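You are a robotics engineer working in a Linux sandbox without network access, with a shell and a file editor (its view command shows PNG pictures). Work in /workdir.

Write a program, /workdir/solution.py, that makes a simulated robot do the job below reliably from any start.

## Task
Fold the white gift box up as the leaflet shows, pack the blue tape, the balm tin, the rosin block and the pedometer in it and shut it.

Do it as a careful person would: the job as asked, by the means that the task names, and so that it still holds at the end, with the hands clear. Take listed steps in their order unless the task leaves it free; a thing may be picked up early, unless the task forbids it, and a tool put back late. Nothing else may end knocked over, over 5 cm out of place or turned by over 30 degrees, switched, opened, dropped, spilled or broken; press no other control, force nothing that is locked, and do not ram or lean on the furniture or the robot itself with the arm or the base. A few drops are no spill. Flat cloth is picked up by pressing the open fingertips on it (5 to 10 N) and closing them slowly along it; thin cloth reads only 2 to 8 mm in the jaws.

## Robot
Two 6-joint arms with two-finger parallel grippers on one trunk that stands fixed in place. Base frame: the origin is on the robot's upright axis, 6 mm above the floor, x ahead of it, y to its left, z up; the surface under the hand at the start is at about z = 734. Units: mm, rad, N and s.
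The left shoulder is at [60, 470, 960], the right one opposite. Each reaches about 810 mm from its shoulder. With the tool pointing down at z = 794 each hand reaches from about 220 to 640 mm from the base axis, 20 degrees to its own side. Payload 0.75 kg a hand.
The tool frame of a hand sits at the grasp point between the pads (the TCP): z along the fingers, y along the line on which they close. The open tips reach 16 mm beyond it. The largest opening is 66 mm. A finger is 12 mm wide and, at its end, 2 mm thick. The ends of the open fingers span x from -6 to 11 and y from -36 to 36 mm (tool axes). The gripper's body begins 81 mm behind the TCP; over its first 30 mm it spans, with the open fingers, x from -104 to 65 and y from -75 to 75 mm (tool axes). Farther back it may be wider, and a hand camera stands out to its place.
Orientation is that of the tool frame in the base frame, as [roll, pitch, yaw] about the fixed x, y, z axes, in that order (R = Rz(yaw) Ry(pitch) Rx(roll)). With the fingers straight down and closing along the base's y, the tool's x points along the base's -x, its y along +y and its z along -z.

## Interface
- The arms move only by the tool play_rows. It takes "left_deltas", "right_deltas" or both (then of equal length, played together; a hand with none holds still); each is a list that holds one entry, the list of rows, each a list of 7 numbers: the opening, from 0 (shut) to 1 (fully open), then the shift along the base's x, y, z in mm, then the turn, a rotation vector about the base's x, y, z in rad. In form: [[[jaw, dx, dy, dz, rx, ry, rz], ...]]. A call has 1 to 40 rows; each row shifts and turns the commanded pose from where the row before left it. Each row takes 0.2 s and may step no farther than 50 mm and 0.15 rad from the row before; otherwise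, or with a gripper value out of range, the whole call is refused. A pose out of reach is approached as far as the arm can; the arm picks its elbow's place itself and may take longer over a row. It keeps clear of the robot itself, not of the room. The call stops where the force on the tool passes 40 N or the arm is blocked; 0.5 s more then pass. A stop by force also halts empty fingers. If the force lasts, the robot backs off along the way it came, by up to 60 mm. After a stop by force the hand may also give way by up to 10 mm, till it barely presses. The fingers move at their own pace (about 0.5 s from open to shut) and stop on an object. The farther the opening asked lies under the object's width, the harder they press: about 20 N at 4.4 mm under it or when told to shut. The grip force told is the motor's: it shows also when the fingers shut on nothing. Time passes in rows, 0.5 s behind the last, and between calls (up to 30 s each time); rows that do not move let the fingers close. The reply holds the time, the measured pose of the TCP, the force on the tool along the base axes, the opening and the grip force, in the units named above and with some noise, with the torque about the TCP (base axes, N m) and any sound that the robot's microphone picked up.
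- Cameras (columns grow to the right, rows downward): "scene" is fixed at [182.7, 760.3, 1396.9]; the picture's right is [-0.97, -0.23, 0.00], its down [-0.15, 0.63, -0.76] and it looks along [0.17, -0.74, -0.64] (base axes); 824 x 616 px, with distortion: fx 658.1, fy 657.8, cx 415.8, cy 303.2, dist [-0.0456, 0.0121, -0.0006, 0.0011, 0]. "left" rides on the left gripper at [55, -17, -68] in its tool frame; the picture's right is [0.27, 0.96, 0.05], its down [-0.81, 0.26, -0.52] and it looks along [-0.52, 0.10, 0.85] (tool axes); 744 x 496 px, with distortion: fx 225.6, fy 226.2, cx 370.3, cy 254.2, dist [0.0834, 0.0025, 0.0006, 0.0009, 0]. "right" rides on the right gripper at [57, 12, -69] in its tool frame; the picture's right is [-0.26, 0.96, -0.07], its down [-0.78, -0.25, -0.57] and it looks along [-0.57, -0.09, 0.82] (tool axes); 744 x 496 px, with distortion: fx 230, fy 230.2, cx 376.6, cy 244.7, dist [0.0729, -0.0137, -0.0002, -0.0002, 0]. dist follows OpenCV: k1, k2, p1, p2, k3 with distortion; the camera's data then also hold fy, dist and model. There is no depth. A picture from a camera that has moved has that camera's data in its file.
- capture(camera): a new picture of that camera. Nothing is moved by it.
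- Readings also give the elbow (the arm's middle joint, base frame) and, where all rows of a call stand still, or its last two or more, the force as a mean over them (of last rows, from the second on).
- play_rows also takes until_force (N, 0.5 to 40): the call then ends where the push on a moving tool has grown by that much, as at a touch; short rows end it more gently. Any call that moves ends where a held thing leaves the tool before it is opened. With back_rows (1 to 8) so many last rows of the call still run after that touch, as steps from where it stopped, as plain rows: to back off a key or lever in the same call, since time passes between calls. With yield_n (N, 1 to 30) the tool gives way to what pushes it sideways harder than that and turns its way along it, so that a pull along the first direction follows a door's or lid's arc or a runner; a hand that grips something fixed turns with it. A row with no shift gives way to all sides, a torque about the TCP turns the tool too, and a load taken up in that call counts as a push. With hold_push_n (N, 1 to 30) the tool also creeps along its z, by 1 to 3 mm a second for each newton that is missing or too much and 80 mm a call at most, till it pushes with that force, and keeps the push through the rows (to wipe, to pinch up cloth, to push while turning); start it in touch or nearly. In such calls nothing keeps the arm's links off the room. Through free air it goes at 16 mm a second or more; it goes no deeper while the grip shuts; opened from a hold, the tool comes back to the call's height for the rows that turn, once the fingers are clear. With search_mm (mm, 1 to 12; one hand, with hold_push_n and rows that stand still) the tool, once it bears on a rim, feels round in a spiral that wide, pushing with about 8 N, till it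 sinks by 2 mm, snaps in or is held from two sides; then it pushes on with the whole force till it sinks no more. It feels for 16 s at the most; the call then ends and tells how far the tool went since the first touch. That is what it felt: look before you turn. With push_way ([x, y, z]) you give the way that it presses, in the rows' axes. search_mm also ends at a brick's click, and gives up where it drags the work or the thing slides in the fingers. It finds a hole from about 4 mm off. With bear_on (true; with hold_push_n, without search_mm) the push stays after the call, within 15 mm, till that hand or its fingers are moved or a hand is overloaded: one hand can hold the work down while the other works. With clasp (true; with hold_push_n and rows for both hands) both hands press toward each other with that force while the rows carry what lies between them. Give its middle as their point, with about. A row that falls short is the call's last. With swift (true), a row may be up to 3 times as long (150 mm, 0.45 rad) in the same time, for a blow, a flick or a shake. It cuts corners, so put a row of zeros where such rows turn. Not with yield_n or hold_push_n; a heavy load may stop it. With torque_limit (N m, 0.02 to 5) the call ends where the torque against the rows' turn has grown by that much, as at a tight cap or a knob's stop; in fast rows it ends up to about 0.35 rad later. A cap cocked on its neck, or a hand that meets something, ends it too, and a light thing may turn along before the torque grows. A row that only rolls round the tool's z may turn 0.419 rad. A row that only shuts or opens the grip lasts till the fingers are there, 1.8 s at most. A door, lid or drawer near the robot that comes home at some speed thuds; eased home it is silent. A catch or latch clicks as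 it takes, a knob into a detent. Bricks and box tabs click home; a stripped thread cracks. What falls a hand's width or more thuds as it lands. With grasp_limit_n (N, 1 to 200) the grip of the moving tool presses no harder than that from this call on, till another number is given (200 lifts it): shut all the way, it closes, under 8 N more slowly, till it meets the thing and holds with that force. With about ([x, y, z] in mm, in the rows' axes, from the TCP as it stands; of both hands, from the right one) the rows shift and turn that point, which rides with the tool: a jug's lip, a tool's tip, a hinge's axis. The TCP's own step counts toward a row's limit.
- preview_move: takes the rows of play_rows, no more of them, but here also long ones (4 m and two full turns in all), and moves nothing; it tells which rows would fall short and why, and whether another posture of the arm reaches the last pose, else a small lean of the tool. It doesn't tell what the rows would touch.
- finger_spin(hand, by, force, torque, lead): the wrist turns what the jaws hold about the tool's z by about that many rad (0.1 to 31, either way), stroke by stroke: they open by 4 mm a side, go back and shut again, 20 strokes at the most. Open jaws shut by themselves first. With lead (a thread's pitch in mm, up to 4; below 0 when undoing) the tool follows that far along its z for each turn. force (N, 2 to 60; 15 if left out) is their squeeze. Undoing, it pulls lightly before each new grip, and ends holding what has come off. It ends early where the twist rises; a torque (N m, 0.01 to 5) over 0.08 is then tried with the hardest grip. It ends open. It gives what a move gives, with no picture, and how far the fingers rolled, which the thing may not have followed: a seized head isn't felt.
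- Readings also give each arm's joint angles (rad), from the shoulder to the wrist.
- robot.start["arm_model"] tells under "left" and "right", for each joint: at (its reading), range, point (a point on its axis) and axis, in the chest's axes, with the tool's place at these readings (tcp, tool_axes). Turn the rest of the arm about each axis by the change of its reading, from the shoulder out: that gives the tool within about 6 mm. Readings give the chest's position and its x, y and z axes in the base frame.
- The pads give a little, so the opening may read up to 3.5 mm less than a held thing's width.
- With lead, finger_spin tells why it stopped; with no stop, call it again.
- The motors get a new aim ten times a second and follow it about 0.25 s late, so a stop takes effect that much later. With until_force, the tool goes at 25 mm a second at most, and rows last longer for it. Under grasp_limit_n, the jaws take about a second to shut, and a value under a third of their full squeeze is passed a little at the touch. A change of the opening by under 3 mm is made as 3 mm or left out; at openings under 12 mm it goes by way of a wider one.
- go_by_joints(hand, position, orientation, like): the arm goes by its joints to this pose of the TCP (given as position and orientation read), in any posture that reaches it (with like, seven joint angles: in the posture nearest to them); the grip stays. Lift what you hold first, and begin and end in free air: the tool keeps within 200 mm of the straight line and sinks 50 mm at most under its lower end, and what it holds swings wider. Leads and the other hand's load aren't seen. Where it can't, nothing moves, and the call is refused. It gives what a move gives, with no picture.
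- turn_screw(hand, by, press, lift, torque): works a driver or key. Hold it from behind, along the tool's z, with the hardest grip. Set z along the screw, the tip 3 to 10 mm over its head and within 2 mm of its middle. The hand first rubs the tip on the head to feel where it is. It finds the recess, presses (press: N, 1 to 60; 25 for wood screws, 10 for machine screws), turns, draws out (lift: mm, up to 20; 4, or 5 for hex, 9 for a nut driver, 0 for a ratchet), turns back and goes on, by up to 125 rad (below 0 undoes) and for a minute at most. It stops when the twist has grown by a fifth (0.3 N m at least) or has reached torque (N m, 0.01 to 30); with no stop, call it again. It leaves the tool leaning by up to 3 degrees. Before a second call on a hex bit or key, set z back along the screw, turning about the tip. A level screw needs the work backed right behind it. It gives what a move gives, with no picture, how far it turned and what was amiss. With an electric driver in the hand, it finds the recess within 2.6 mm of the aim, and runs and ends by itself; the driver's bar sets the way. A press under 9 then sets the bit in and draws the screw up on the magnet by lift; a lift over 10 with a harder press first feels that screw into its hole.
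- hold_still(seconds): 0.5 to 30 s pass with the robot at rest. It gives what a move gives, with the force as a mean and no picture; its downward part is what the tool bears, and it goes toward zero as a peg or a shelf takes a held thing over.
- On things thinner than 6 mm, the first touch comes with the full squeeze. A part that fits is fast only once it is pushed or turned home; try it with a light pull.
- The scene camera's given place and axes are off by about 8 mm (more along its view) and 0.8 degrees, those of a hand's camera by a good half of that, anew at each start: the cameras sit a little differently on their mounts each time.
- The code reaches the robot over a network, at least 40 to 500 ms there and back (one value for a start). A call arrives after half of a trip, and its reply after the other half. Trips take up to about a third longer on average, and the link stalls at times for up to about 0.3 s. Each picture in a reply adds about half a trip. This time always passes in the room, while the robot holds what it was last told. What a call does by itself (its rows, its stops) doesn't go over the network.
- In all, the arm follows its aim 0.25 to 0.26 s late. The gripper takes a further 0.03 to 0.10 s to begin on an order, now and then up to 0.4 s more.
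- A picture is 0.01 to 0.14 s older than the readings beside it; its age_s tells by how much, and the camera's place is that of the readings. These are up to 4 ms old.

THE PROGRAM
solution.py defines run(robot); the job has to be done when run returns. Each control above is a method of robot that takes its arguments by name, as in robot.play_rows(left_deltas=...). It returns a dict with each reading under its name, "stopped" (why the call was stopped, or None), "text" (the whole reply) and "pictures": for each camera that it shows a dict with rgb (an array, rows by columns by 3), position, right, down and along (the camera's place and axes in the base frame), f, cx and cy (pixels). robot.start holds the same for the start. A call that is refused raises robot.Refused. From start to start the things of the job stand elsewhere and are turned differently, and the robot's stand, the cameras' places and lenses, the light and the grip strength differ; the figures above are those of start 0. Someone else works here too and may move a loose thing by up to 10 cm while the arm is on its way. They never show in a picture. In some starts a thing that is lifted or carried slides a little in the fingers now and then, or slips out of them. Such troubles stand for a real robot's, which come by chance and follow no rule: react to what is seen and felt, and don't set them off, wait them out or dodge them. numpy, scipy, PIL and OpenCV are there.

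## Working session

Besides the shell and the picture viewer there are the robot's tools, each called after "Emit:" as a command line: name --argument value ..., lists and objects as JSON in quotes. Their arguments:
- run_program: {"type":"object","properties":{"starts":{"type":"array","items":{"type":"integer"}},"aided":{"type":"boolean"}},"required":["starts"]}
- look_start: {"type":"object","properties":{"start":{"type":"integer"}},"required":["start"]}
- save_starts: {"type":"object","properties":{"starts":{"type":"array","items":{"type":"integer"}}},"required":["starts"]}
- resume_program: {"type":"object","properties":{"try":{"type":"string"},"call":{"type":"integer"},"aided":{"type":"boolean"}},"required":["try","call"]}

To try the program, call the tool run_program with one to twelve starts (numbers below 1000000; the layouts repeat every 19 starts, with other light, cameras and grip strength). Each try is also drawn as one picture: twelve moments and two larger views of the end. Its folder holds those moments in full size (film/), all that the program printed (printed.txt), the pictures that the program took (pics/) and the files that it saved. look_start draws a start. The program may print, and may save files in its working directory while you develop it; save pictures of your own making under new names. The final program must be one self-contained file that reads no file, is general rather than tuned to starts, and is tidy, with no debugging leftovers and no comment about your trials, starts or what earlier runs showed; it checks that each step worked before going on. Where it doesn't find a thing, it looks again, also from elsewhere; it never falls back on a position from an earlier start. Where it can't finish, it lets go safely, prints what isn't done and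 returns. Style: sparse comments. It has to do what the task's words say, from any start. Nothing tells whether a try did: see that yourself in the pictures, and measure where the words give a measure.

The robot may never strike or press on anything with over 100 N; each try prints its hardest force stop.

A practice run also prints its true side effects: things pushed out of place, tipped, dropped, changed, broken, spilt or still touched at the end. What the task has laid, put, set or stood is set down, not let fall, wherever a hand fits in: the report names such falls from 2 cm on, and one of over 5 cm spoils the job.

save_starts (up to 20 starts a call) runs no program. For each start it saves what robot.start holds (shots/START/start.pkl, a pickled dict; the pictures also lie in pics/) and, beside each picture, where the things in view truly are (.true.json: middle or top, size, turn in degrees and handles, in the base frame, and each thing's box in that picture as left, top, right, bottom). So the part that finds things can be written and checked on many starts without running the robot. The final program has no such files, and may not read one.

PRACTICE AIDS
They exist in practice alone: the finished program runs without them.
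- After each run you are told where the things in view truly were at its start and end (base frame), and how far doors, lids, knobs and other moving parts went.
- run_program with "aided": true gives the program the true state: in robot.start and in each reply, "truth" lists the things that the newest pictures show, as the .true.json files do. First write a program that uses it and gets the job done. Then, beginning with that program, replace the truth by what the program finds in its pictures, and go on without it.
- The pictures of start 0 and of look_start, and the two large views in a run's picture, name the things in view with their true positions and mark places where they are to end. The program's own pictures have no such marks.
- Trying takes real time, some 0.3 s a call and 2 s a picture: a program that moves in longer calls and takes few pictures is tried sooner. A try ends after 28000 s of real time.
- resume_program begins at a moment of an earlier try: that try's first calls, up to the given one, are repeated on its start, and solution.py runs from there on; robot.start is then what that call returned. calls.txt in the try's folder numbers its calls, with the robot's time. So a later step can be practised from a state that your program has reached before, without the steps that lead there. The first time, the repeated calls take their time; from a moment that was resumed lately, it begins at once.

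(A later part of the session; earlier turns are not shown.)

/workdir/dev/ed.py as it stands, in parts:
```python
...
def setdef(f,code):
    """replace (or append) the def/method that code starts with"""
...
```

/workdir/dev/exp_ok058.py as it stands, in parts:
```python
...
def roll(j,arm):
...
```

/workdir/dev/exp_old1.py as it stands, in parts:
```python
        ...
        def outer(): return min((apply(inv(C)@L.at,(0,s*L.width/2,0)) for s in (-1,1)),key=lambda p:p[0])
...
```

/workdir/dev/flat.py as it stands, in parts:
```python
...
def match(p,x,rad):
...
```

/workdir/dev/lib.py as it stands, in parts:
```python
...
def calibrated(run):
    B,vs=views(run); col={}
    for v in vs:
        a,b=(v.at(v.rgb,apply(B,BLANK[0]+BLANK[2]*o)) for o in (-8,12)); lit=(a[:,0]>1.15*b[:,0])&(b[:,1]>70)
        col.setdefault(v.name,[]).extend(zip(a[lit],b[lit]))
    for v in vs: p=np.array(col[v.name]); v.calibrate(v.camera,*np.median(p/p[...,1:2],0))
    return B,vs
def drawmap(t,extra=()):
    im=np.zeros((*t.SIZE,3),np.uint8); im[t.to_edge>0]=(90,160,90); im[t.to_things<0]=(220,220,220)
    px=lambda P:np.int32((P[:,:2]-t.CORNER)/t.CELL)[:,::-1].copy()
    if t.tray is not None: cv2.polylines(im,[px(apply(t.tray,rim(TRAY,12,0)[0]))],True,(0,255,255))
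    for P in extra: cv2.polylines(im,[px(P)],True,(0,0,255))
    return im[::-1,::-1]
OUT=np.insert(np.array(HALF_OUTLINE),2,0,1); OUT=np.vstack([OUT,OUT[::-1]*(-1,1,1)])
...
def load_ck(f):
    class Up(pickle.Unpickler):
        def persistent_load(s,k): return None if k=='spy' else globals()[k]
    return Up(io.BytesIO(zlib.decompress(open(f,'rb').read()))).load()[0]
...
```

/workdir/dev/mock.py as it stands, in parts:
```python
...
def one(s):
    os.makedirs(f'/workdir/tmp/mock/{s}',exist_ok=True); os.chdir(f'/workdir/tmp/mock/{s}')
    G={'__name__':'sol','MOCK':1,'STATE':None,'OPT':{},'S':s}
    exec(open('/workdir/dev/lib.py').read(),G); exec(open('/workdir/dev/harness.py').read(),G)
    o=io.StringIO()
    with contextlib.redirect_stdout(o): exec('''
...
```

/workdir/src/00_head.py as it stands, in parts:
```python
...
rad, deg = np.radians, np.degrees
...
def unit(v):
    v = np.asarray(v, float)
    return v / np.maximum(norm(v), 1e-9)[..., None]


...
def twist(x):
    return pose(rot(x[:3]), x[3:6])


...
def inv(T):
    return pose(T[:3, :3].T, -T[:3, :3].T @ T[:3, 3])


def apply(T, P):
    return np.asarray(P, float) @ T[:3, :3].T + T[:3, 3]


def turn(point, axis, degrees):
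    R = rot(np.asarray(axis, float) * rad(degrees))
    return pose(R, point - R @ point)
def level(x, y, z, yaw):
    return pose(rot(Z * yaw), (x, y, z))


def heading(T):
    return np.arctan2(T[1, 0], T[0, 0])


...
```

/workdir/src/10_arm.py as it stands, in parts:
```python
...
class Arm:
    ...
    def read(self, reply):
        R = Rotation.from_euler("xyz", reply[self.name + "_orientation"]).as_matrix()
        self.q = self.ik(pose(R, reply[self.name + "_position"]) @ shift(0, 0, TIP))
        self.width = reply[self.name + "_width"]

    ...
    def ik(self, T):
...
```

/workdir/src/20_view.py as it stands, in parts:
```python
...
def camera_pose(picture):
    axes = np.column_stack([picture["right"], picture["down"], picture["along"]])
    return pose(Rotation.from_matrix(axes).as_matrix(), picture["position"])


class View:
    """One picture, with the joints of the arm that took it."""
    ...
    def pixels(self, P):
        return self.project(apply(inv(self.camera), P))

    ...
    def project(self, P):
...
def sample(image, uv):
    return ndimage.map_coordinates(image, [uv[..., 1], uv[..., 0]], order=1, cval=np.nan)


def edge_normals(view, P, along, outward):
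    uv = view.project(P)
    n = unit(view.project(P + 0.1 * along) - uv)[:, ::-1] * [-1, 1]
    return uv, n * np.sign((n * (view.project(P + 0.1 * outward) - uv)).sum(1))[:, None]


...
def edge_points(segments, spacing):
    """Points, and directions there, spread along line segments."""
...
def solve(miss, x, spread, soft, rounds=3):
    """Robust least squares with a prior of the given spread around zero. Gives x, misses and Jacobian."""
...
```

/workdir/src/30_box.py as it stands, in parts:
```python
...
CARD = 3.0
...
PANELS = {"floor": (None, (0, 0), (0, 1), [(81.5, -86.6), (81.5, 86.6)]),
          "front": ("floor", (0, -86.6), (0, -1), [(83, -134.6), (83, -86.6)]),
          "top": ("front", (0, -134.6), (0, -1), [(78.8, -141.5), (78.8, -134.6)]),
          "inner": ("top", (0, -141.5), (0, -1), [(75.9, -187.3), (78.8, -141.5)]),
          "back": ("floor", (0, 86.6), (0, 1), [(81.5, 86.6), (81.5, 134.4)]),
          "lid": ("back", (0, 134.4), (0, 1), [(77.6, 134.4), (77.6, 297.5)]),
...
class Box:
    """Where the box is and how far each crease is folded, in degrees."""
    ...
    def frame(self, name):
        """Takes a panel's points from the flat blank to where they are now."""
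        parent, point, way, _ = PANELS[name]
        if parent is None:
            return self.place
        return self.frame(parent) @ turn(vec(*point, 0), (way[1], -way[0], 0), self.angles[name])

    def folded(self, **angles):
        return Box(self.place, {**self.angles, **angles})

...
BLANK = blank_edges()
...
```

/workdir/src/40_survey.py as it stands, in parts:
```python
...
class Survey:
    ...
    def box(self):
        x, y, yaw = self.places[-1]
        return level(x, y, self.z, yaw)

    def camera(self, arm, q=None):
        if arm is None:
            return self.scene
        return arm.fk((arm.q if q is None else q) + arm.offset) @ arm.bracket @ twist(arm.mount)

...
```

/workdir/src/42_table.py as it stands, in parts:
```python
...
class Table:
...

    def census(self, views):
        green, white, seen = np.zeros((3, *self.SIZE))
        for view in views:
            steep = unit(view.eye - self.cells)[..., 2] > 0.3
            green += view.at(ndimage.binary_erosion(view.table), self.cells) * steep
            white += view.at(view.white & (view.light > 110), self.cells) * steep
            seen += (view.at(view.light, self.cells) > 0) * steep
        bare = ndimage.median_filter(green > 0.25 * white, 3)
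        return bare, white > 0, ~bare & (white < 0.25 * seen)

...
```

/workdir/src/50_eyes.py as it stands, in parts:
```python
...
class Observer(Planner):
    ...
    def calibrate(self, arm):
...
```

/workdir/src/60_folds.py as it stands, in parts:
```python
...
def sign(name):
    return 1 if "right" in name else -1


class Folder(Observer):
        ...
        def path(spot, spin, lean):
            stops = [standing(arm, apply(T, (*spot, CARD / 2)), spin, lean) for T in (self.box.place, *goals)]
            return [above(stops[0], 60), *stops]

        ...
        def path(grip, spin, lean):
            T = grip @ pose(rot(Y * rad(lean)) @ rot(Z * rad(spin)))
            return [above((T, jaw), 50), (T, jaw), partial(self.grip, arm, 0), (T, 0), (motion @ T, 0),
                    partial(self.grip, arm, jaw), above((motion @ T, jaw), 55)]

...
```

View /workdir/tmp/a.png

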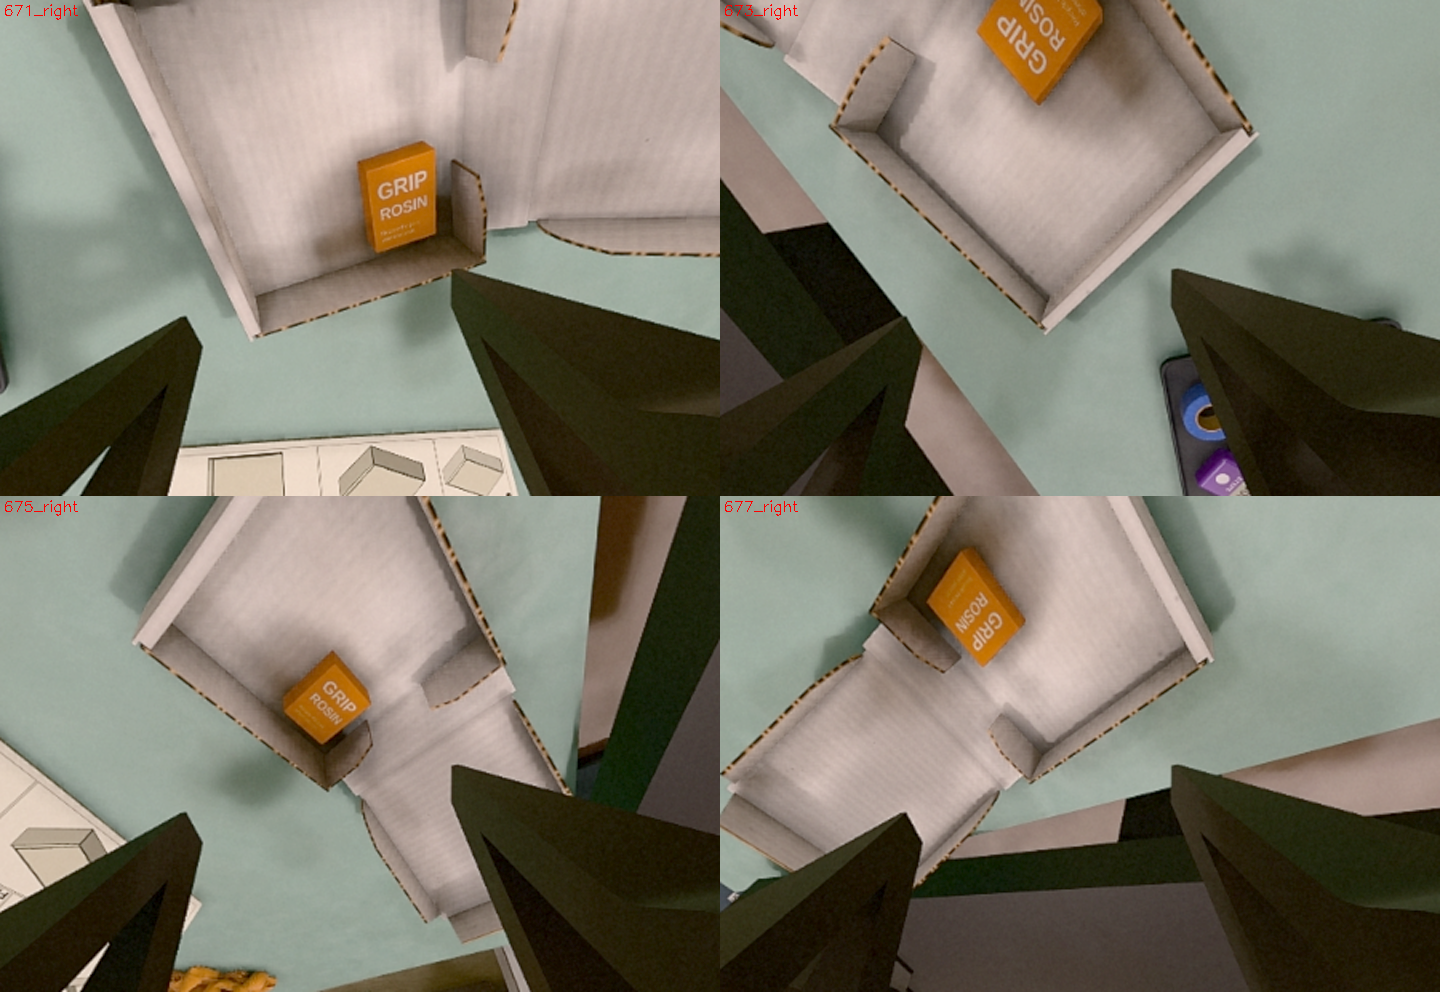

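```bash
cd /workdir && cat >> dev/lib.py <<'E'
import functools
@functools.lru_cache(None)
def sums(run):
    f=f'/workdir/runs/{run}/sums.pkl'
    if not os.path.exists(f): pickle.dump({int(cv2.imread(p).sum()):p for p in glob.glob(f'/workdir/runs/{run}/pics/*.png')},open(f,'wb'))
    return pickle.load(open(f,'rb'))
def mkbox(d): return d and Box(d['place'],d['angles'])
def records(run):
    out=[]
    for r in pickle.load(open(f'/workdir/runs/{run}/data.pkl','rb')):
        r.update(run=run,prior=mkbox(r['prior']),true=mkbox(r['true']),est=mkbox(r['est']),kind=r['kind'].strip()); out.append(r)
    return out
def rviews(r):
    vs=[]
    for raw,cal in r['views']:
        f=sums(r['run'])[raw['rgb']]; v=View({**raw,'rgb':cv2.imread(f)[...,::-1]}); v.calibrate(*cal); v.file=f; vs.append(v)
    return vs
SHORT={'left side':'Ls','right side':'Rs','left front ear':'Lf','right front ear':'Rf','left back ear':'Lb','right back ear':'Rb','front':'F','top':'T','inner':'I','back':'B','lid':'lid','left wing':'Lw','right wing':'Rw','flap':'flap'}
def show(b): return ' '.join(f'{s}={b.angles[n]:.0f}' for n,s in SHORT.items() if abs(b.angles[n])>1.5)
def wire(im,v,box,col,sc=1):
    for n in PANELS:
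        o=np.insert(np.array(PANELS[n][3],float),2,0,1); P=np.vstack([np.linspace(a,b,8) for a,b in zip(o,np.roll(o,-1,0))])
        cv2.polylines(im,[np.int32((v.pixels(apply(box.frame(n),P))+.5)*sc*16-8)],True,col,1,cv2.LINE_AA,4)
def picture(v,sc=1):
    return cv2.resize((255*np.clip(v.colour[...,::-1]/255,0,1)**0.7).astype(np.uint8),None,fx=sc,fy=sc)
def sheet(ims,cols,out='/workdir/tmp/a.png'):
    ims=list(ims)
    while len(ims)%cols: ims.append(ims[0]*0)
    cv2.imwrite(out,np.vstack([np.hstack(ims[i:i+cols]) for i in range(0,len(ims),cols)]))
def run_view(run,f,job=None):
    job=job or load_ck(max(glob.glob(f'/workdir/runs/{run}/ck_*.pkl'),key=lambda s:int(s.split('_')[-1][:-4])))
    f=f if '/' in f else f'/workdir/runs/{run}/pics/{f}.png'; d=json.load(open(f[:-3]+'json')); arm=getattr(job,f[:-4].split('_')[-1])
    v=View({**d,'rgb':cv2.imread(f)[...,::-1]},arm); v.q=arm.ik(camera_pose(d)@inv(arm.bracket)); return job.survey.calibrated(v)
E
cat > tmp/t1.py <<'E'
exec(open('/workdir/dev/lib.py').read())
R=records('061_start0')
for r in R: print(r['n'],r['kind'][0],end='; ')
ims=[]
for r in R:
    if r['n'] in (193,254,357,478,586,718):
        for v in rviews(r):
            im=picture(v); wire(im,v,r['true'],(0,0,255)); cv2.putText(im,str(r['n']),(105,20),0,.6,(0,255,255),2); ims.append(im[:380,100:644])
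sheet(ims,3)
E
python3 tmp/t1.py; ls -la runs/061_start0/pics | head -5; du -sh runs; df -h . | tail -1
```

```text
58 s; 60 g; 77 s; 79 g; 99 s; 148 s; 150 g; 155 g; 170 s; 172 g; 178 g; 193 s; 195 g; 199 g; 214 s; 216 g; 220 g; 233 s; 235 g; 241 g; 254 s; 256 g; 263 g; 275 s; 277 g; 281 g; 296 s; 298 g; 302 g; 313 s; 315 g; 335 s; 337 g; 341 g; 357 s; 359 g; 364 g; 383 s; 385 g; 396 s; 401 s; 403 g; 410 g; 423 s; 425 g; 429 g; 442 s; 444 g; 455 s; 457 g; 461 g; 478 s; 480 g; 484 g; 498 s; 500 g; 512 s; 517 s; 519 g; 523 g; 540 s; 542 g; 546 g; 563 s; 565 g; 569 g; 586 s; 593 s; 613 s; 637 s; 659 s; 679 s; 681 g; 693 s; 695 g; 718 s; 723 s; 728 s; 730 g; 754 s; 759 s; 761 g; 785 s; total 106724
drwxr-xr-x 2 agent agent  20480 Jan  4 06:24 .
drwxr-xr-x 4 agent agent   4096 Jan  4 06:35 ..
-rw-r--r-- 1 agent agent    274 Jan  1  1970 000_left.json
-rw-r--r-- 1 agent agent 497611 Jan  1  1970 000_left.png
1.6G	runs
/dev/vda        252G  3.1G   79G   4% /
```

View /workdir/tmp/a.png

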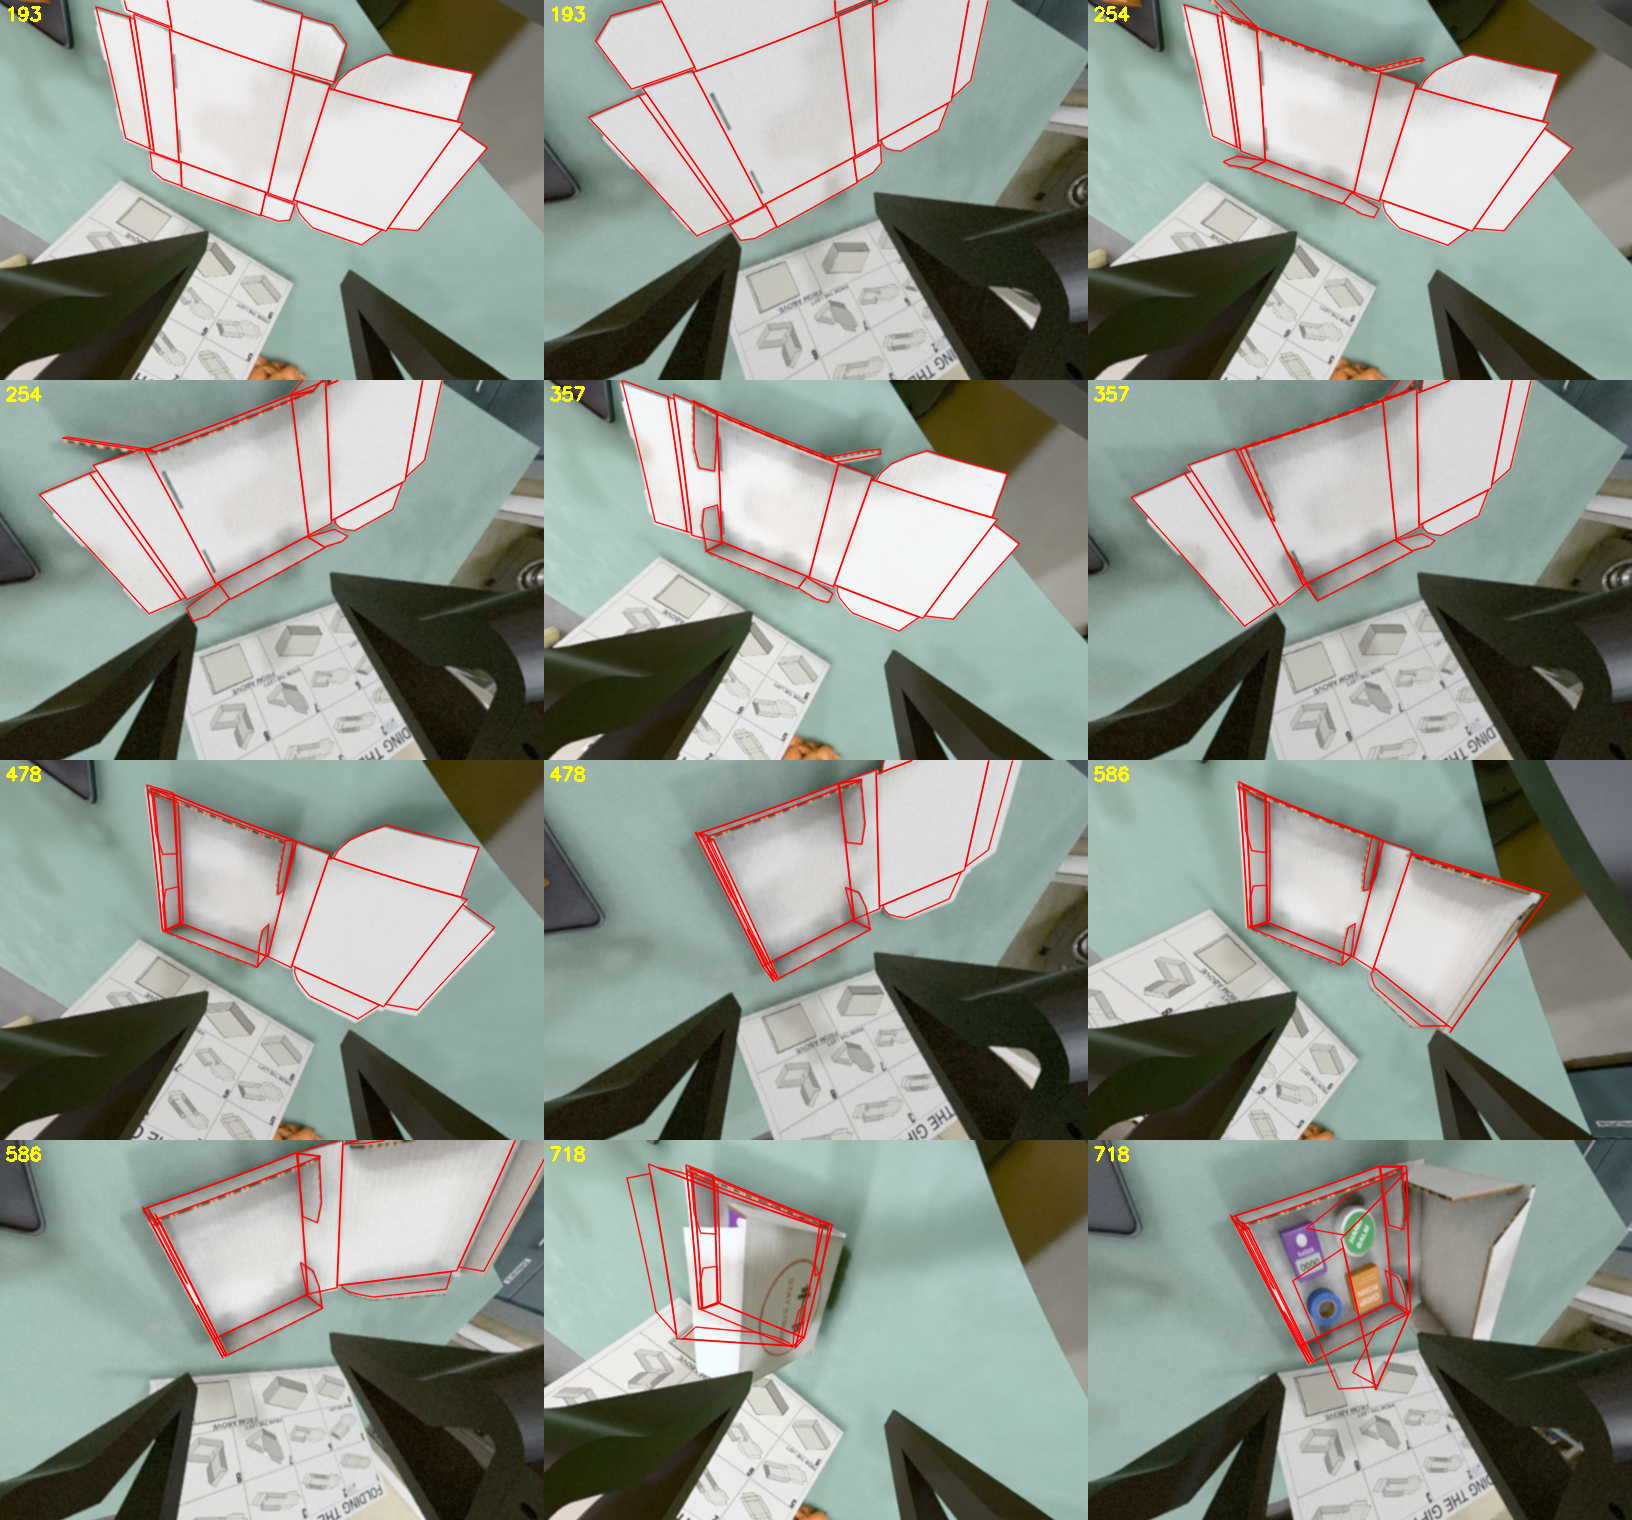

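```bash
cd /workdir && cat > tmp/t2.py <<'E'
exec(open('/workdir/dev/lib.py').read())
ims=[]
for run,ns in (('061_start0',(586,718)),('061_start13',(597,)),('061_start6',(335,)),('061_start5',(712,714))):
  for r in records(run):
    if r['n'] in ns:
        for v in rviews(r)[:1 if r['n'] in (718,335,597,712) else 2][-1:]:
            warm=cv2.GaussianBlur((v.colour[...,0]-v.colour[...,2])/(v.light+40),(0,0),0.8)
            b=cv2.morphologyEx(warm,cv2.MORPH_TOPHAT,np.ones((9,9)))
            im=np.dstack([np.clip(b*1500,0,255),np.clip(v.green*140,0,255)*(v.light>50),np.clip(b*1500,0,255)]).astype(np.uint8)
            ims+=[picture(v)[:280,170:600],im[:280,170:600]]
sheet(ims,4)
E
python3 tmp/t2.py
```

```text
(no output)
```

View /workdir/tmp/a.png

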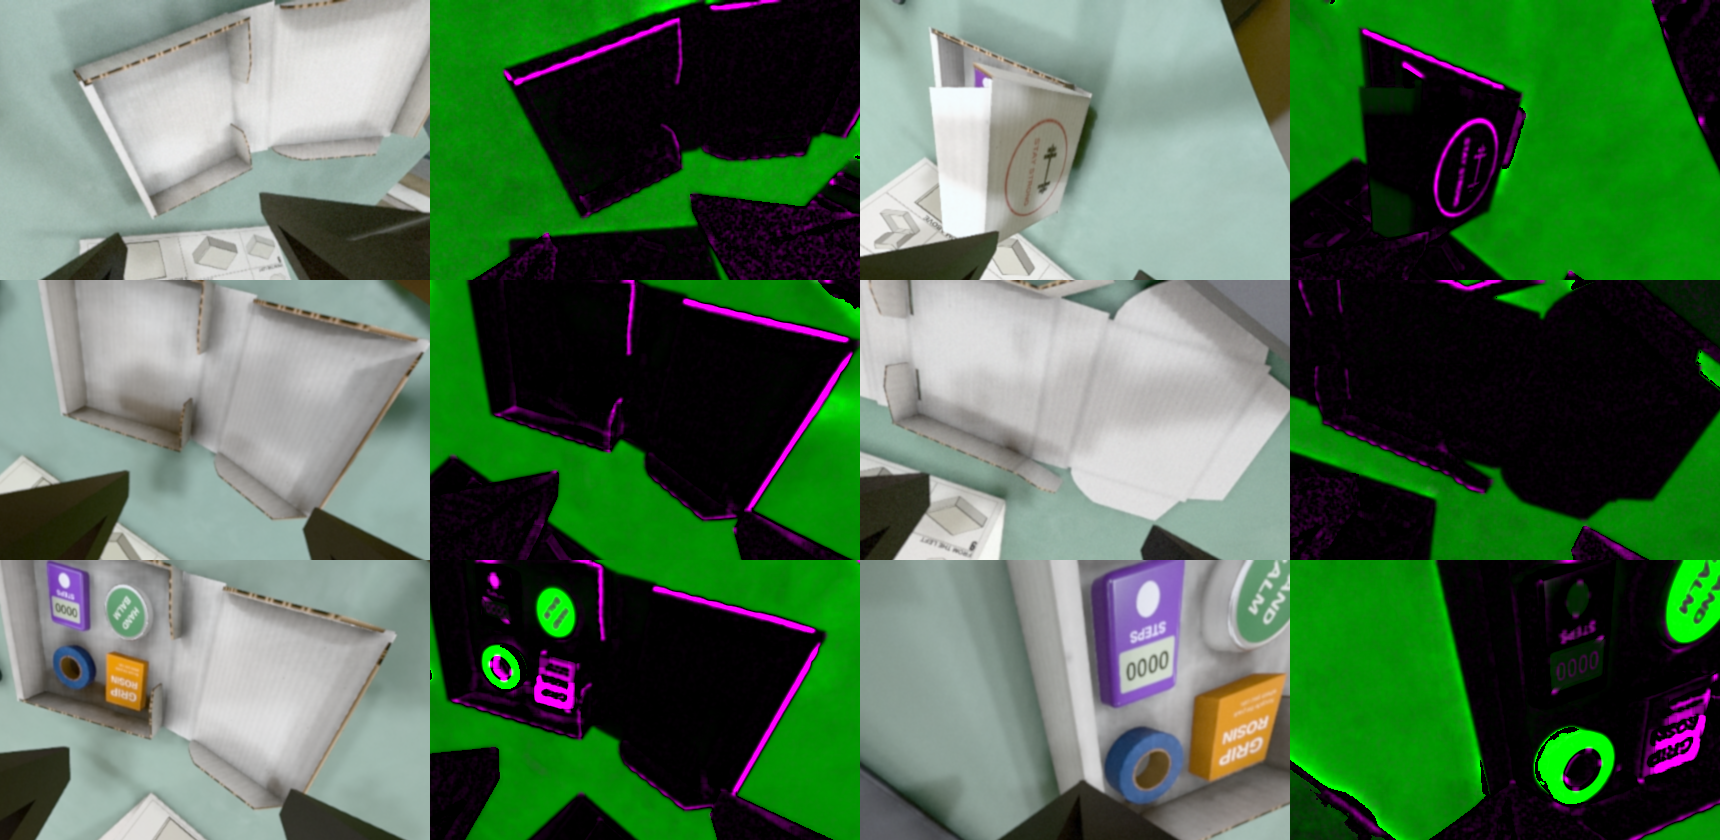

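```bash
cd /workdir && cat > src/44_track.py <<'E'


# ---------------------------------------------------------------- tracking the box

def panel_edges():
    """Points around every panel, the ways along and out of it there, its number, and which lie on cut edges."""
    outlines = [np.insert(np.array(panel[3], float), 2, 0, 1) for panel in PANELS.values()]
    parts = [edge_points(zip(outline, np.roll(outline, -1, 0)), 4) for outline in outlines]
    P, along = map(np.vstack, zip(*parts))
    number = np.repeat(np.arange(len(parts)), [len(points) for points, _ in parts])
    return P, along, np.cross(along, Z), number, cKDTree(BLANK[0]).query(P)[0] < 2.5


*EDGES, PANEL_OF, CUT = panel_edges()


class Tracker:
    """Fits the folding box to pictures, by its outline against the table and by the brown of its cut edges."""

    def __init__(self, views, table):
        self.views = views
        for view in views:
            warmth = cv2.GaussianBlur((view.colour[..., 0] - view.colour[..., 2]) / (view.light + 40), (0, 0), 0.8)
            view.brown = cv2.morphologyEx(warmth, cv2.MORPH_TOPHAT, np.ones((9, 9))) * (view.light > 50)
            view.lines = cv2.GaussianBlur(np.clip(view.brown * 25 - 0.5, 0, 1), (0, 0), 1)
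            view.card = (view.white & table.shows_in(view)).astype(np.float32) - view.table

    @staticmethod
    def frames(box):
        return np.array([box.frame(name) for name in PANELS])[PANEL_OF]

    def render(self, view, frames):
        """The box's mask, its outline's points on the panels, and which cut edges face the camera."""
        P, along, outward = EDGES
        rays = unit(P + np.einsum("nji,nj->ni", frames[:, :3, :3], frames[:, :3, 3] - view.eye))
        facing = -(rays * outward).sum(1)
        outline = P + np.outer(np.sign(facing * rays[:, 2]), Z * CARD / 2)
        uv, mask = np.int32(view.pixels(apply(frames, outline)) * 8), np.zeros(view.light.shape, np.uint8)
        for number in range(len(PANELS)):
            cv2.fillPoly(mask, [uv[PANEL_OF == number]], 1, shift=3)
        return mask, outline, CUT & (facing > 0.3)

    def score(self, box):
        frames, total = self.frames(box), 0
        for view in self.views:
            mask, _, brown = self.render(view, frames)
            uv = view.pixels(apply(frames[brown], EDGES[0][brown]))
            distinct = np.unique(np.round(uv / 2) @ (1, 1j), return_index=True)[1]
            total += cv2.mean(view.card, mask)[0] * cv2.countNonZero(mask) + 15 * np.nansum(sample(view.lines, uv[distinct]))
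        return total

    def climb(self, box):
        best = self.score(box)
        for step in (32, 16, 8, 4, 2):
            for _ in range(8):
                moves = [box.place @ level(x, y, 0, yaw / 200) for x, y, yaw in step * np.vstack([np.eye(3), -np.eye(3)])]
                scores = [self.score(Box(place, box.angles)) for place in moves]
                if max(scores) <= best:
                    break
                best, box = max(scores), Box(moves[np.argmax(scores)], box.angles)
        return box

    def sweep(self, box, names):
        """Try each named crease at all its angles, and the lid's two creases together."""
        span = np.arange(-24, 121, 3)
        trials = [[{"top": t, name: t} if name == "inner" else {name: t} for t in span] for name in names if name != "top"]
        if "lid" in names:
            trials.insert(0, [{"back": back, "lid": lid} for back, lid in product(range(0, 91, 10), repeat=2)])
        for changes in trials:
            box = box.folded(**max([{}, *changes], key=lambda change: self.score(box.folded(**change)) - sum(
                min(abs(t - box.angles[name]) * 2, 40) for name, t in change.items())))
        return box

    def search(self, box, names):
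        for _ in range(2):
            box = self.sweep(self.climb(box), names)
        return self.refine(box, names, (6, 4, 3))

    def follow(self, box):
        return self.refine(box, (), (16, 10, 6, 4, 3))

    def matches(self, view, frames, reach):
        """For the outline and for the cut edges: the points that were found, where, and how many should show."""
        mask, outline, brown = self.render(view, frames)
        k = np.arange(-reach - 2, reach + 2.01, 0.5)
        for P, cut in ((outline, False), (EDGES[0], True)):
            M = inv(view.camera) @ frames
            uv, n = edge_normals(view, apply(M, P), *(apply(M, P + way) - apply(M, P) for way in EDGES[1:]))
            line = uv[:, None] + n[:, None] * k[:, None]
            if cut:
                shows, strength = brown, sample(view.brown, line)[:, 2:-2] / 0.04
            else:
                shows = (sample(mask, uv + 2.5 * n) == 0) & (sample(view.light, line).min(1) > 45)
                green, table = sample(view.green, line), sample(view.table * 1.0, line + 2 * n[:, None])
                strength = (green[:, 4:] - green[:, :-4]) * (green[:, :-4] < 0.6) * table[:, 2:-2] / 0.2
                shows &= table.max(1) > 0
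            j = np.nan_to_num(strength * np.exp(-0.5 * (k[2:-2] / reach) ** 2)).argmax(1)
            each = np.arange(len(j))
            found = shows & (j > 0) & (j < len(k) - 5) & (strength[each, j] > 1)
            yield found, P[found], n[found], line[each, j + 2][found], 0 if cut else shows.sum()

    def refine(self, box, names, reaches):
        def posed(x):
            return Box(box.place @ level(*x[:2], 0, x[2]), {name: box.angles[name] + d for name, d in zip(PANELS, x[3:])})

        def miss(x):
            frames, askew = self.frames(posed(x)), x[3 + len(PANELS):].reshape(-1, 6)
            return np.concatenate([
                ((view.project(apply(twist(wrong) @ inv(view.camera) @ frames[found], P)) - seen) * n).sum(1)
                for view, wrong, some in zip(self.views, askew, matches) for found, P, n, seen, _ in some])

        spread = np.r_[10, 10, 0.04, [4 if name in names else 1 for name in PANELS], ([0.0004] * 3 + [0.1] * 3) * len(self.views)]
        x = np.zeros(len(spread))
        for reach in reaches:
            matches = [list(self.matches(view, self.frames(posed(x)), reach)) for view in self.views]
            x, r, _ = solve(miss, x, spread, max(reach / 5, 0.8), 2)
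        expected = np.concatenate([np.full(found.sum(), count) for some in matches for found, *_, count in some])
        agree, count = (abs(r[expected > 0]) < 1.5).sum(), sum(match[-1] for some in matches for match in some)
        self.q = agree, count
        return posed(x)
E
dev/p <<'E'
setdef('src/00_head.py','apply','''def apply(T, P):
    """Move points by one pose, or each by its own."""
    if T.ndim == 3:
        return np.einsum("nij,nj->ni", T[:, :3, :3], P) + T[:, :3, 3]
    return np.asarray(P, float) @ T[:3, :3].T + T[:3, 3]
''')
sub('src/42_table.py','''    def census(self''','''    def shows_in(self, view):
        """The pixels where there is nothing but the table behind the box."""
        mask = np.zeros(view.light.shape, np.uint8)
        free = self.cells[(self.to_edge > 0) & (self.to_things > 0)]
        u, v = np.clip(np.int32(view.pixels(free)), 0, np.subtract(mask.shape[::-1], 1)).T
        mask[v, u] = 1
        return cv2.morphologyEx(mask, cv2.MORPH_CLOSE, np.ones((15, 15))) > 0

    def census(self''')
E
cat dev/p | head -30
cat > dev/trk.py <<'E'
exec(open('/workdir/dev/lib.py').read())
import sys,time
kind=sys.argv[1]; tol=float(sys.argv[2]); E=[]
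for run in sys.argv[3:]:
    run,*only=run.split(':'); tab=load_ck(glob.glob(f'/workdir/runs/{run}/ck_*')[0]).table
    for r in records(run):
        if r['kind']!=kind or (only and str(r['n']) not in only): continue
        vs=rviews(r); t0=time.process_time(); T=Tracker(vs,tab); e=T.search(r['prior'],r['names']) if kind=='see' else T.follow(r['prior']); t0=time.process_time()-t0; tb=r['true'] or r['est']
        if not e or not tb: print(run,r['n'],'LOST',getattr(T,'q','')); continue
        d=np.r_[apply(inv(tb.place),e.place[:3,3])[:2],deg(heading(e.place)-heading(tb.place))]; E.append(np.r_[d,t0])
        a=' '.join(f'{s}{tb.angles[n]:.0f}{e.angles[n]-tb.angles[n]:+.0f}' for n,s in SHORT.items() if abs(e.angles[n]-tb.angles[n])>tol*2 and s not in 'TI' and kind=='see')
        if a or abs(d*(1,1,3)).max()>tol or only: print(run[9:],r['n'],d,a,*getattr(T,'q',''))
        if only:
            for v in vs:
                im=picture(v,1.5); wire(im,v,tb,(0,0,255),1.5); wire(im,v,e,(255,0,0),1.5); globals().setdefault('ims',[]).append(im[:500,150:966])
print(len(E),'mean',np.mean(E,0),'sd',np.std(E,0))
if 'ims' in globals(): sheet(ims,2)
E
time python3 dev/trk.py see 2.5 061_start0
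```

```text
#!/usr/bin/env bash
cd /workdir/dev && (echo "from ed import *"; cat) | python3 -Traceback (most recent call last):
  File "<stdin>", line 2, in <module>
TypeError: setdef() takes 2 positional arguments but 3 were given
Traceback (most recent call last):
  File "/workdir/dev/trk.py", line 8, in <module>
    vs=rviews(r); t0=time.process_time(); T=Tracker(vs,tab); e=T.search(r['prior'],r['names']) if kind=='see' else T.follow(r['prior']); t0=time.process_time()-t0; tb=r['true'] or r['est']
                                            ~~~~~~~^^^^^^^^
  File "<string>", line 818, in __init__
AttributeError: 'Table' object has no attribute 'shows_in'

real	0m0.381s
user	0m0.537s
sys	0m0.048s
```

```bash
cd /workdir && cat dev/ed.py
```

```text
def sub(f,*pairs):
    f='/workdir/'+f; s=open(f).read()
    for a,b in zip(pairs[::2],pairs[1::2]):
        assert s.count(a)==1,(f,a,s.count(a)); s=s.replace(a,b)
    open(f,'w').write(s)
import re
def setdef(f,code):
    """replace (or append) the def/method that code starts with"""
    f='/workdir/'+f; s=open(f).read(); code=code.strip('\n')
    ind=re.match(r' *',code).group()
    for part in re.split(r'\n+(?=%sdef )'%ind,code):
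        name=re.match(r' *def (\w+)',part).group(1); sep='\n\n' if ind else '\n\n\n'
        m=re.search(r'^%sdef %s\(.*?(?=^ {0,%d}\S|\Z)'%(ind,name,len(ind)),s,re.S|re.M)
        s=s[:m.start()]+part+sep+s[m.end():] if m else s.rstrip('\n')+sep+part+'\n\n'
    open(f,'w').write(s)
def deldef(f,*names):
    f='/workdir/'+f; s=open(f).read()
    for name in names:
        ind=re.search(r'^( *)def %s\('%name,s,re.M).group(1)
        m=re.search(r'^%sdef %s\(.*?(?=^ {0,%d}\S|\Z)'%(ind,name,len(ind)),s,re.S|re.M); s=s[:m.start()]+s[m.end():]
    open(f,'w').write(s)
```

```bash
cd /workdir && dev/p <<'E'
setdef('src/00_head.py','''def apply(T, P):
    """Move points by one pose, or each by its own."""
    if T.ndim == 3:
        return np.einsum("nij,nj->ni", T[:, :3, :3], P) + T[:, :3, 3]
    return np.asarray(P, float) @ T[:3, :3].T + T[:3, 3]
''')
sub('src/42_table.py','''    def census(self''','''    def shows_in(self, view):
        """The pixels where there is nothing but the table behind the box."""
        rows, columns = np.indices(view.light.shape)[:, 4::8, 4::8]
        rays = view.rays(np.stack([columns, rows], -1))
        P = view.eye + rays * (self.z - view.eye[2]) / np.minimum(rays[:, 2:], -0.01)
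        room = self.read(np.minimum(self.to_edge, self.to_things), P).reshape(rows.shape)
        return cv2.resize(room, view.light.shape[::-1]) > 5

    def census(self''')
E
time python3 dev/trk.py see 2.5 061_start0
```

```text
0 148 [ 1.2 -0.8  0.1] Ls0+10 537 567
0 170 [ 0.7 -0.7  0.1] Ls5+7 515 537
0 233 [ 0.9 -1.2  0.2] Lb-22+23 674 722
0 254 [ 0.8 -1.5  0. ] Rb-12+9 663 706
0 478 [ 1.6 -0.8  0.1] B10+7 750 774
0 718 [ 1.5 -0.3  0.2] B88-33 flap59+31 630 692
0 723 [ 1.5 -1.1  0.2] Rb97-5 B88-35 Lw89-8 Rw88-49 flap59+26 689 724
0 728 [ 1.4 -1.3  0.2] B88-35 Lw89-7 Rw88-49 flap59+26 645 681
0 754 [ 1.4 -1.3  0.3] B88-63 lid58-9 flap73+9 819 872
0 759 [ 1.1 13.9  0.3] B88-54 Lw88-5 Rw87-111 flap73-14 335 412
0 785 [ 1.  -1.4  0.3] B88-61 lid57-11 flap73+11 823 880
39 mean [ 1.1 -0.6  0.1  1. ] sd [0.3 2.4 0.1 0.3]
real	0m41.455s
user	0m43.277s
sys	0m0.088s
```

```bash
cd /workdir && (python3 dev/trk.py see 2.5 061_start5 061_start6 > tmp/o1.txt & python3 dev/trk.py see 2.5 061_start13 061_start14 061_start18 > tmp/o2.txt; wait; cat tmp/o1.txt tmp/o2.txt); python3 dev/trk.py glance 2.5 061_start{0,5,6,13,14,18}
```

```text
5 182 [ 0.6 -1.1  0. ] Ls0-22 459 485
5 203 [ 0.7 -0.9  0.2] Ls8+19 434 460
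5 227 [ 0.8 -0.8  0.1] Ls19+27 451 475
5 248 [ 0.9 -1.2  0.1] Lb-23+24 503 530
5 268 [ 0.7 -0.6  0.2] Rb-10+5 424 465
5 399 [ 0.6 -1.2  0.1] Lf90-9 470 489
5 583 [ 0.7 -1.2  0.3] flap-18-6 408 423
5 737 [ 0.8 -2.3  0.3] Rb97-5 B88-21 lid52-15 flap58+33 230 292
5 742 [-29.9  26.8 143.1] Lw89+21 Rw88-14 flap58-51 63 191
5 747 [-11.2  33.  112.8] B88-30 Lw89-52 Rw88-112 flap58-65 19 172
5 752 [-29.1  36.6 121.8] Lw89-58 flap58-50 19 158
5 778 [ 1.2 -0.8  0.1] B88-72 flap72+18 470 507
5 783 [-41.4 102.5  97.3] Lw87-111 Rw88-12 flap72-95 28 108
5 810 [ 0.9 -1.1  0.2] B88-71 flap72+18 472 509
6 167 [2.4 0.3 0.2] Ls0-12 470 492
6 189 [2.3 0.7 0.3] Ls10+7 441 465
6 211 [ 2.  -0.4  0.4] Ls23-44 Rs9+6 456 471
6 231 [2.5 0.4 0.4] Rs9+5 Lb-24+25 528 561
6 251 [2.5 0.6 0.3] Rb-13+12 506 550
6 335 [2.5 0.2 0.3] Rs88-7 B-12+15 386 549
6 361 [2.8 1.4 0.3] Rf90-10 524 563
6 374 [3.1 1.8 0.3]  477 513
6 378 [2.9 1.6 0.3] B-4+8 lid3-7 471 514
6 394 [2.8 2.1 0.4] B-3+6 496 519
6 409 [3.  2.  0.4] B-3+8 lid2-7 474 516
6 430 [3.3 1.5 0.3] B-3+9 lid1-8 461 497
6 448 [3.  1.3 0.4] B-4+9 lid1-8 427 455
6 461 [2.9 2.2 0.4]  452 484
6 486 [2.9 1.  0.3]  466 488
6 508 [3.  1.4 0.4]  459 492
6 530 [2.5 1.5 0.4]  460 491
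6 552 [2.8 1.6 0.4]  464 500
64 mean [-0.4  2.9  7.6  1. ] sd [ 7.7 14.4 29.   0.4]
13 185 [0.  0.4 0. ] Ls0+29 442 461
13 207 [-0.2 -0.1  0.1] Ls10+13 436 453
13 228 [-0.5 -0.   0.1] Ls21+23 Lf0+18 434 456
13 250 [0.  0.1 0. ] Lb-17+19 441 461
13 270 [-0.4  0.4  0. ] Rb-9+7 410 443
13 472 [0.3 0.4 0.3] B10+5 472 490
13 493 [0.2 0.4 0.2] flap-10+5 411 419
13 536 [ 0.1  0.1 -0. ] Lw1-6 428 440
14 178 [-0.1  0.2  0. ] Lf0-7 423 442
14 204 [-0.1  0.5  0.1] Ls8-31 401 419
14 212 [-0.2  0.5  0.1] Ls8-28 408 425
14 216 [0.1 0.2 0.1] Ls8-28 406 428
14 220 [0.2 0.6 0.1] Ls8-31 412 432
18 130 [-0.1 -0.5  0. ] Ls0+33 418 438
18 134 [-0.1 -0.4  0. ] Ls0+33 420 441
18 138 [-0.2 -0.5  0. ] Ls0+33 414 437
18 142 [-0.2 -0.4  0. ] Ls0+33 414 437
18 146 [-0.1 -0.5  0. ] Ls0+30 413 434
45 mean [0.1 0.2 0.1 0.9] sd [0.5 0.3 0.1 0.4]
0 178 [ 3.5 -9.2  0.1]  123 129
0 403 [ 2.5 -1.4  0.4]  383 389
0 425 [ 2.8 -1.5  0.4]  385 393
0 429 [0.7 2.5 1.6]  50 60
0 480 [ 3.1 -0.8  0.4]  381 393
0 546 [-1.5 -3.  -0.2]  167 211
0 569 [ 1.4 -3.   0.3]  218 295
5 442 [-4.4 -0.5 -1.8]  39 49
5 496 [ 2.8 -0.4  0.2]  187 195
5 592 [ 2.7 -1.4  0.3]  204 253
5 754 [-4.  -0.8 -0.1]  55 66
6 169 [3.  0.1 0.4]  238 250
6 174 [ 3.  -0.8  0.3]  94 102
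6 213 [2.6 0.8 0.2]  152 172
6 233 [ 3.5 -0.1  0.6]  225 232
6 238 [2.9 0.4 0.5]  110 122
6 253 [2.5 0.9 0.2]  210 223
6 260 [ 3.9 -0.  -0.4]  70 74
6 279 [2.6 1.9 0.5]  108 129
6 295 [ 2.8 -0.4  0.4]  234 239
6 301 [3.  1.  0.4]  45 47
6 314 [ 2.9 -0.7  0.5]  226 233
6 319 [ 3.3 -0.   0.4]  49 50
6 337 [ 4.4  1.2 -0.9]  141 195
6 342 [4.4 3.  0.1]  70 87
6 363 [4.1 1.1 0.1]  49 51
6 380 [ 3.2 -0.3  0.4]  242 253
6 396 [ 3.2 -0.   0.5]  253 264
6 411 [ 3.5 -0.3  0.5]  231 240
6 418 [3.8 1.  0.6]  84 94
6 432 [ 3.  -0.6  0.3]  225 234
6 450 [2.9 1.6 0.4]  29 29
6 463 [2.7 3.  0.1]  139 152
6 488 [3.  1.9 0.1]  162 170
6 492 [3.1 2.1 0.6]  97 115
6 510 [3.1 2.4 0.2]  125 142
6 515 [2.9 2.3 0.7]  99 113
6 532 [2.7 3.  0.2]  122 130
6 537 [2.8 2.9 0.6]  98 117
13 372 [3.  2.  0.1]  116 119
13 436 [1.3 1.6 2.5]  10 15
169 mean [ 1.  -0.   0.2  0.2] sd [1.4 1.4 0.3 0. ]
```

```bash
cd /workdir && awk '/#312 ===== tip_up/{f=1} f' runs/061_start6/log.txt | cut -c1-150 | head -19;  grep -h "tip_up" runs/061_start{0,5,13}/log.txt | cut -c1-170; cat > tmp/t1.py <<'E'
exec(open('/workdir/dev/lib.py').read())
R=records('061_start6'); ims=[]
for r in R:
    if r['n'] in (335,):
        for v in rviews(r):
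            im=picture(v); ims.append(im); print(v.file)
sheet(ims,2)
E
python3 tmp/t1.py; ls runs/061_start6/pics/*scene.png | head -40 | tr '\n' ' '
```

```text
#312 ===== tip_up cost 0.05 | l j1 0.25 room 73 [(82.5,50,25),90,(20,-15)] | r j4 0.38 room 75 [(0,-103),-135,(20,0)] | apart 20
#314   glance (340,80,17) Ls=85 Rs=87 Lf=87 Rf=85 Lb=-24 Rb=-13 0.0s
#315         r(4,-98,13.9)e(2,-1,1)w0F(-2,1,0)5
#316         r(1,-97,12.8)e(-1,1,-1)w0F(-0,1,0)4
#317         r(-1,-99,1.9)e(-4,-1,-1)w0F(3,-0,-20)27
#318         r(-2,-99,1.9)e(-4,-1,-1)w0F(4,-0,-21)23
#319   glance (339,78,17) Ls=85 Rs=87 Lf=88 Rf=85 Lb=-24 Rb=-13 0.0s
#320         l(82,50,32.5)e(-0,-1,-0)w30F(1,0,0)6 r(0,-97,1.9)e(-4,-1,-1)w0F(4,-0,-21)23
#321         l(82,49,24.8)e(-0,-1,-0)w30F(1,-0,0)7 r(0,-97,1.9)e(-4,-1,-1)w0F(4,-0,-21)23
#322         l(83,49,24.3)e(1,-1,-1)w2F(-1,1,2)6 r(-0,-98,1.9)e(-4,-1,-1)w0F(3,-0,-21)24
#323         l(87,-3,106.1)e(4,5,-8)w2F(-2,-3,8)32 r(-1,-100,2.3)e(-4,-3,-1)w0F(4,2,-22)25
#325         l(84,26,76.7)e(1,-1,-3)w2F(-1,0,3)24 r(-2,-99,2.1)e(-6,-2,-1)w0F(5,0,-22)24
#326         l(83,26,78.4)e(0,-1,-2)w2F(0,1,1)18 r(3,-95,73.4)e(-1,1,0)w0F(1,0,-0)8
#328         l(84,48,27.6)e(1,-2,3)w2F(-0,0,-2)8
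#329         l(82,51,25.3)e(-0,1,-0)w30F(-0,-2,-1)11
#330         l(84,51,73.7)e(1,1,-1)w30F(-2,-1,1)9
#335 see (339,76,16) Ls=88 Rs=88 Lf=87 Rf=85 Lb=-24 Rb=-13 F=20 B=-12 0.0s
#335 ===== roll_front cost 0.42 | r j1 0.11 room 38 [-90,0] | l j4 0.37 room 73 [(0,60),0,(20,-50)] | apart 12
#337   glance (339,76,16) Ls=88 Rs=88 Lf=87 Rf=85 Lb=-24 Rb=-13 F=20 B=-12 lid=4 0.0s
#335 ===== tip_up cost 0.18 | l j1 0.33 room 101 [(82.5,50,25),90,(20,0)] | r j1 0.34 room 72 [(0,-103),-45,(20,0)] | apart 30
#455 ===== tip_up cost 0.03 | r j1 0.22 room 54 [(-81.5,-20,14),-90,(-35,0)] | l j4 0.46 room 73 [(0,103),0,(20,-50)] | apart 17
#348 ===== tip_up cost 0.17 | l j1 0.34 room 102 [(82.5,50,25),90,(20,0)] | r j1 0.17 room 90 [(0,-103),-135,(0,0)] | apart 22
#467 ===== tip_up cost 0.03 | r j1 0.21 room 55 [(-81.5,-20,14),-90,(-35,0)] | l j4 0.47 room 73 [(0,103),0,(20,-50)] | apart 18
#344 ===== tip_up cost 0.04 | l j1 0.14 room 87 [(82.5,50,25),-90,(20,-15)] | r j1 0.31 room 71 [(0,-103),45,(20,-50)] | apart 16
#448 ===== tip_up cost 0.03 | r j1 0.31 room 54 [(-81.5,-10,14),-90,(-35,0)] | l j4 0.45 room 73 [(0,103),0,(20,-50)] | apart 16
/workdir/runs/061_start6/pics/382_left.png
/workdir/runs/061_start6/pics/383_right.png
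runs/061_start6/pics/000_scene.png runs/061_start6/pics/444_scene.png 
```

View /workdir/tmp/a.png

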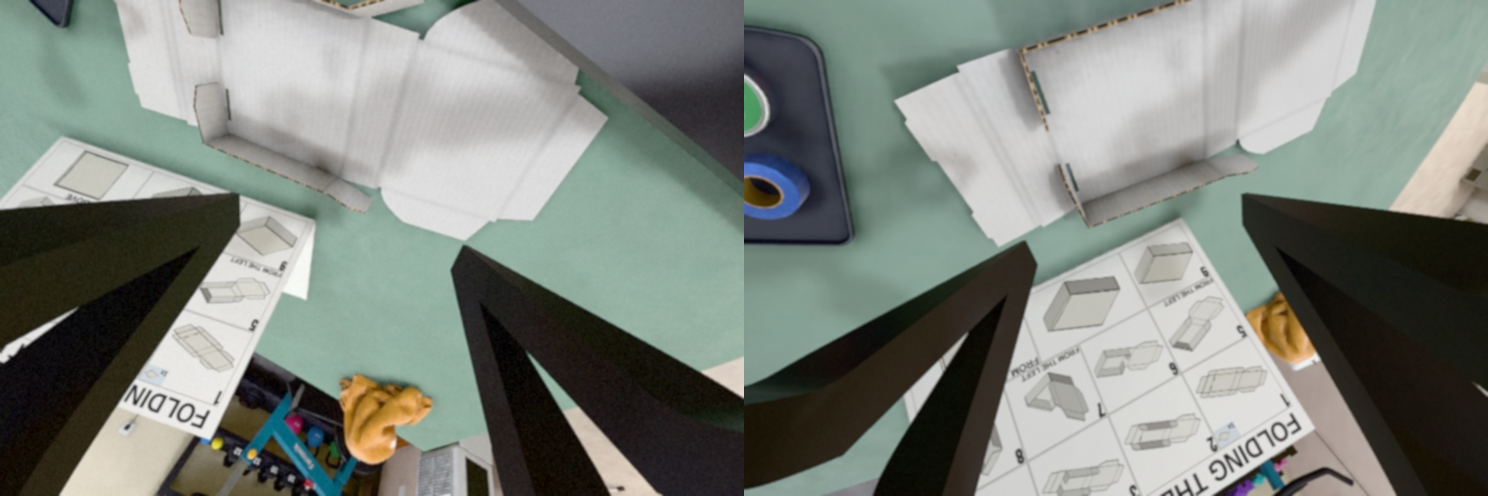

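```bash
cd /workdir && cat > tmp/t1.py <<'E'
exec(open('/workdir/dev/lib.py').read())
ims=[]
for s in (0,5,6,13,14,18):
    j=load_ck(sorted(glob.glob(f'runs/061_start{s}/ck_*'))[0]); t=j.table
    im=drawmap(t,[apply(j.box.place,OUT),np.array([(180,-600,0),(180,700,0)])]); ims.append(cv2.resize(im,None,fx=1.37,fy=1.206))
a=np.vstack([np.hstack(ims[i:i+2]) for i in (0,2,4)]); b=cv2.imread('runs/061_start6/pics/444_scene.png')
cv2.imwrite('tmp/a.png',np.hstack([a[:615],b[:615]]))
E
python3 tmp/t1.py
```

```text
(no output)
```

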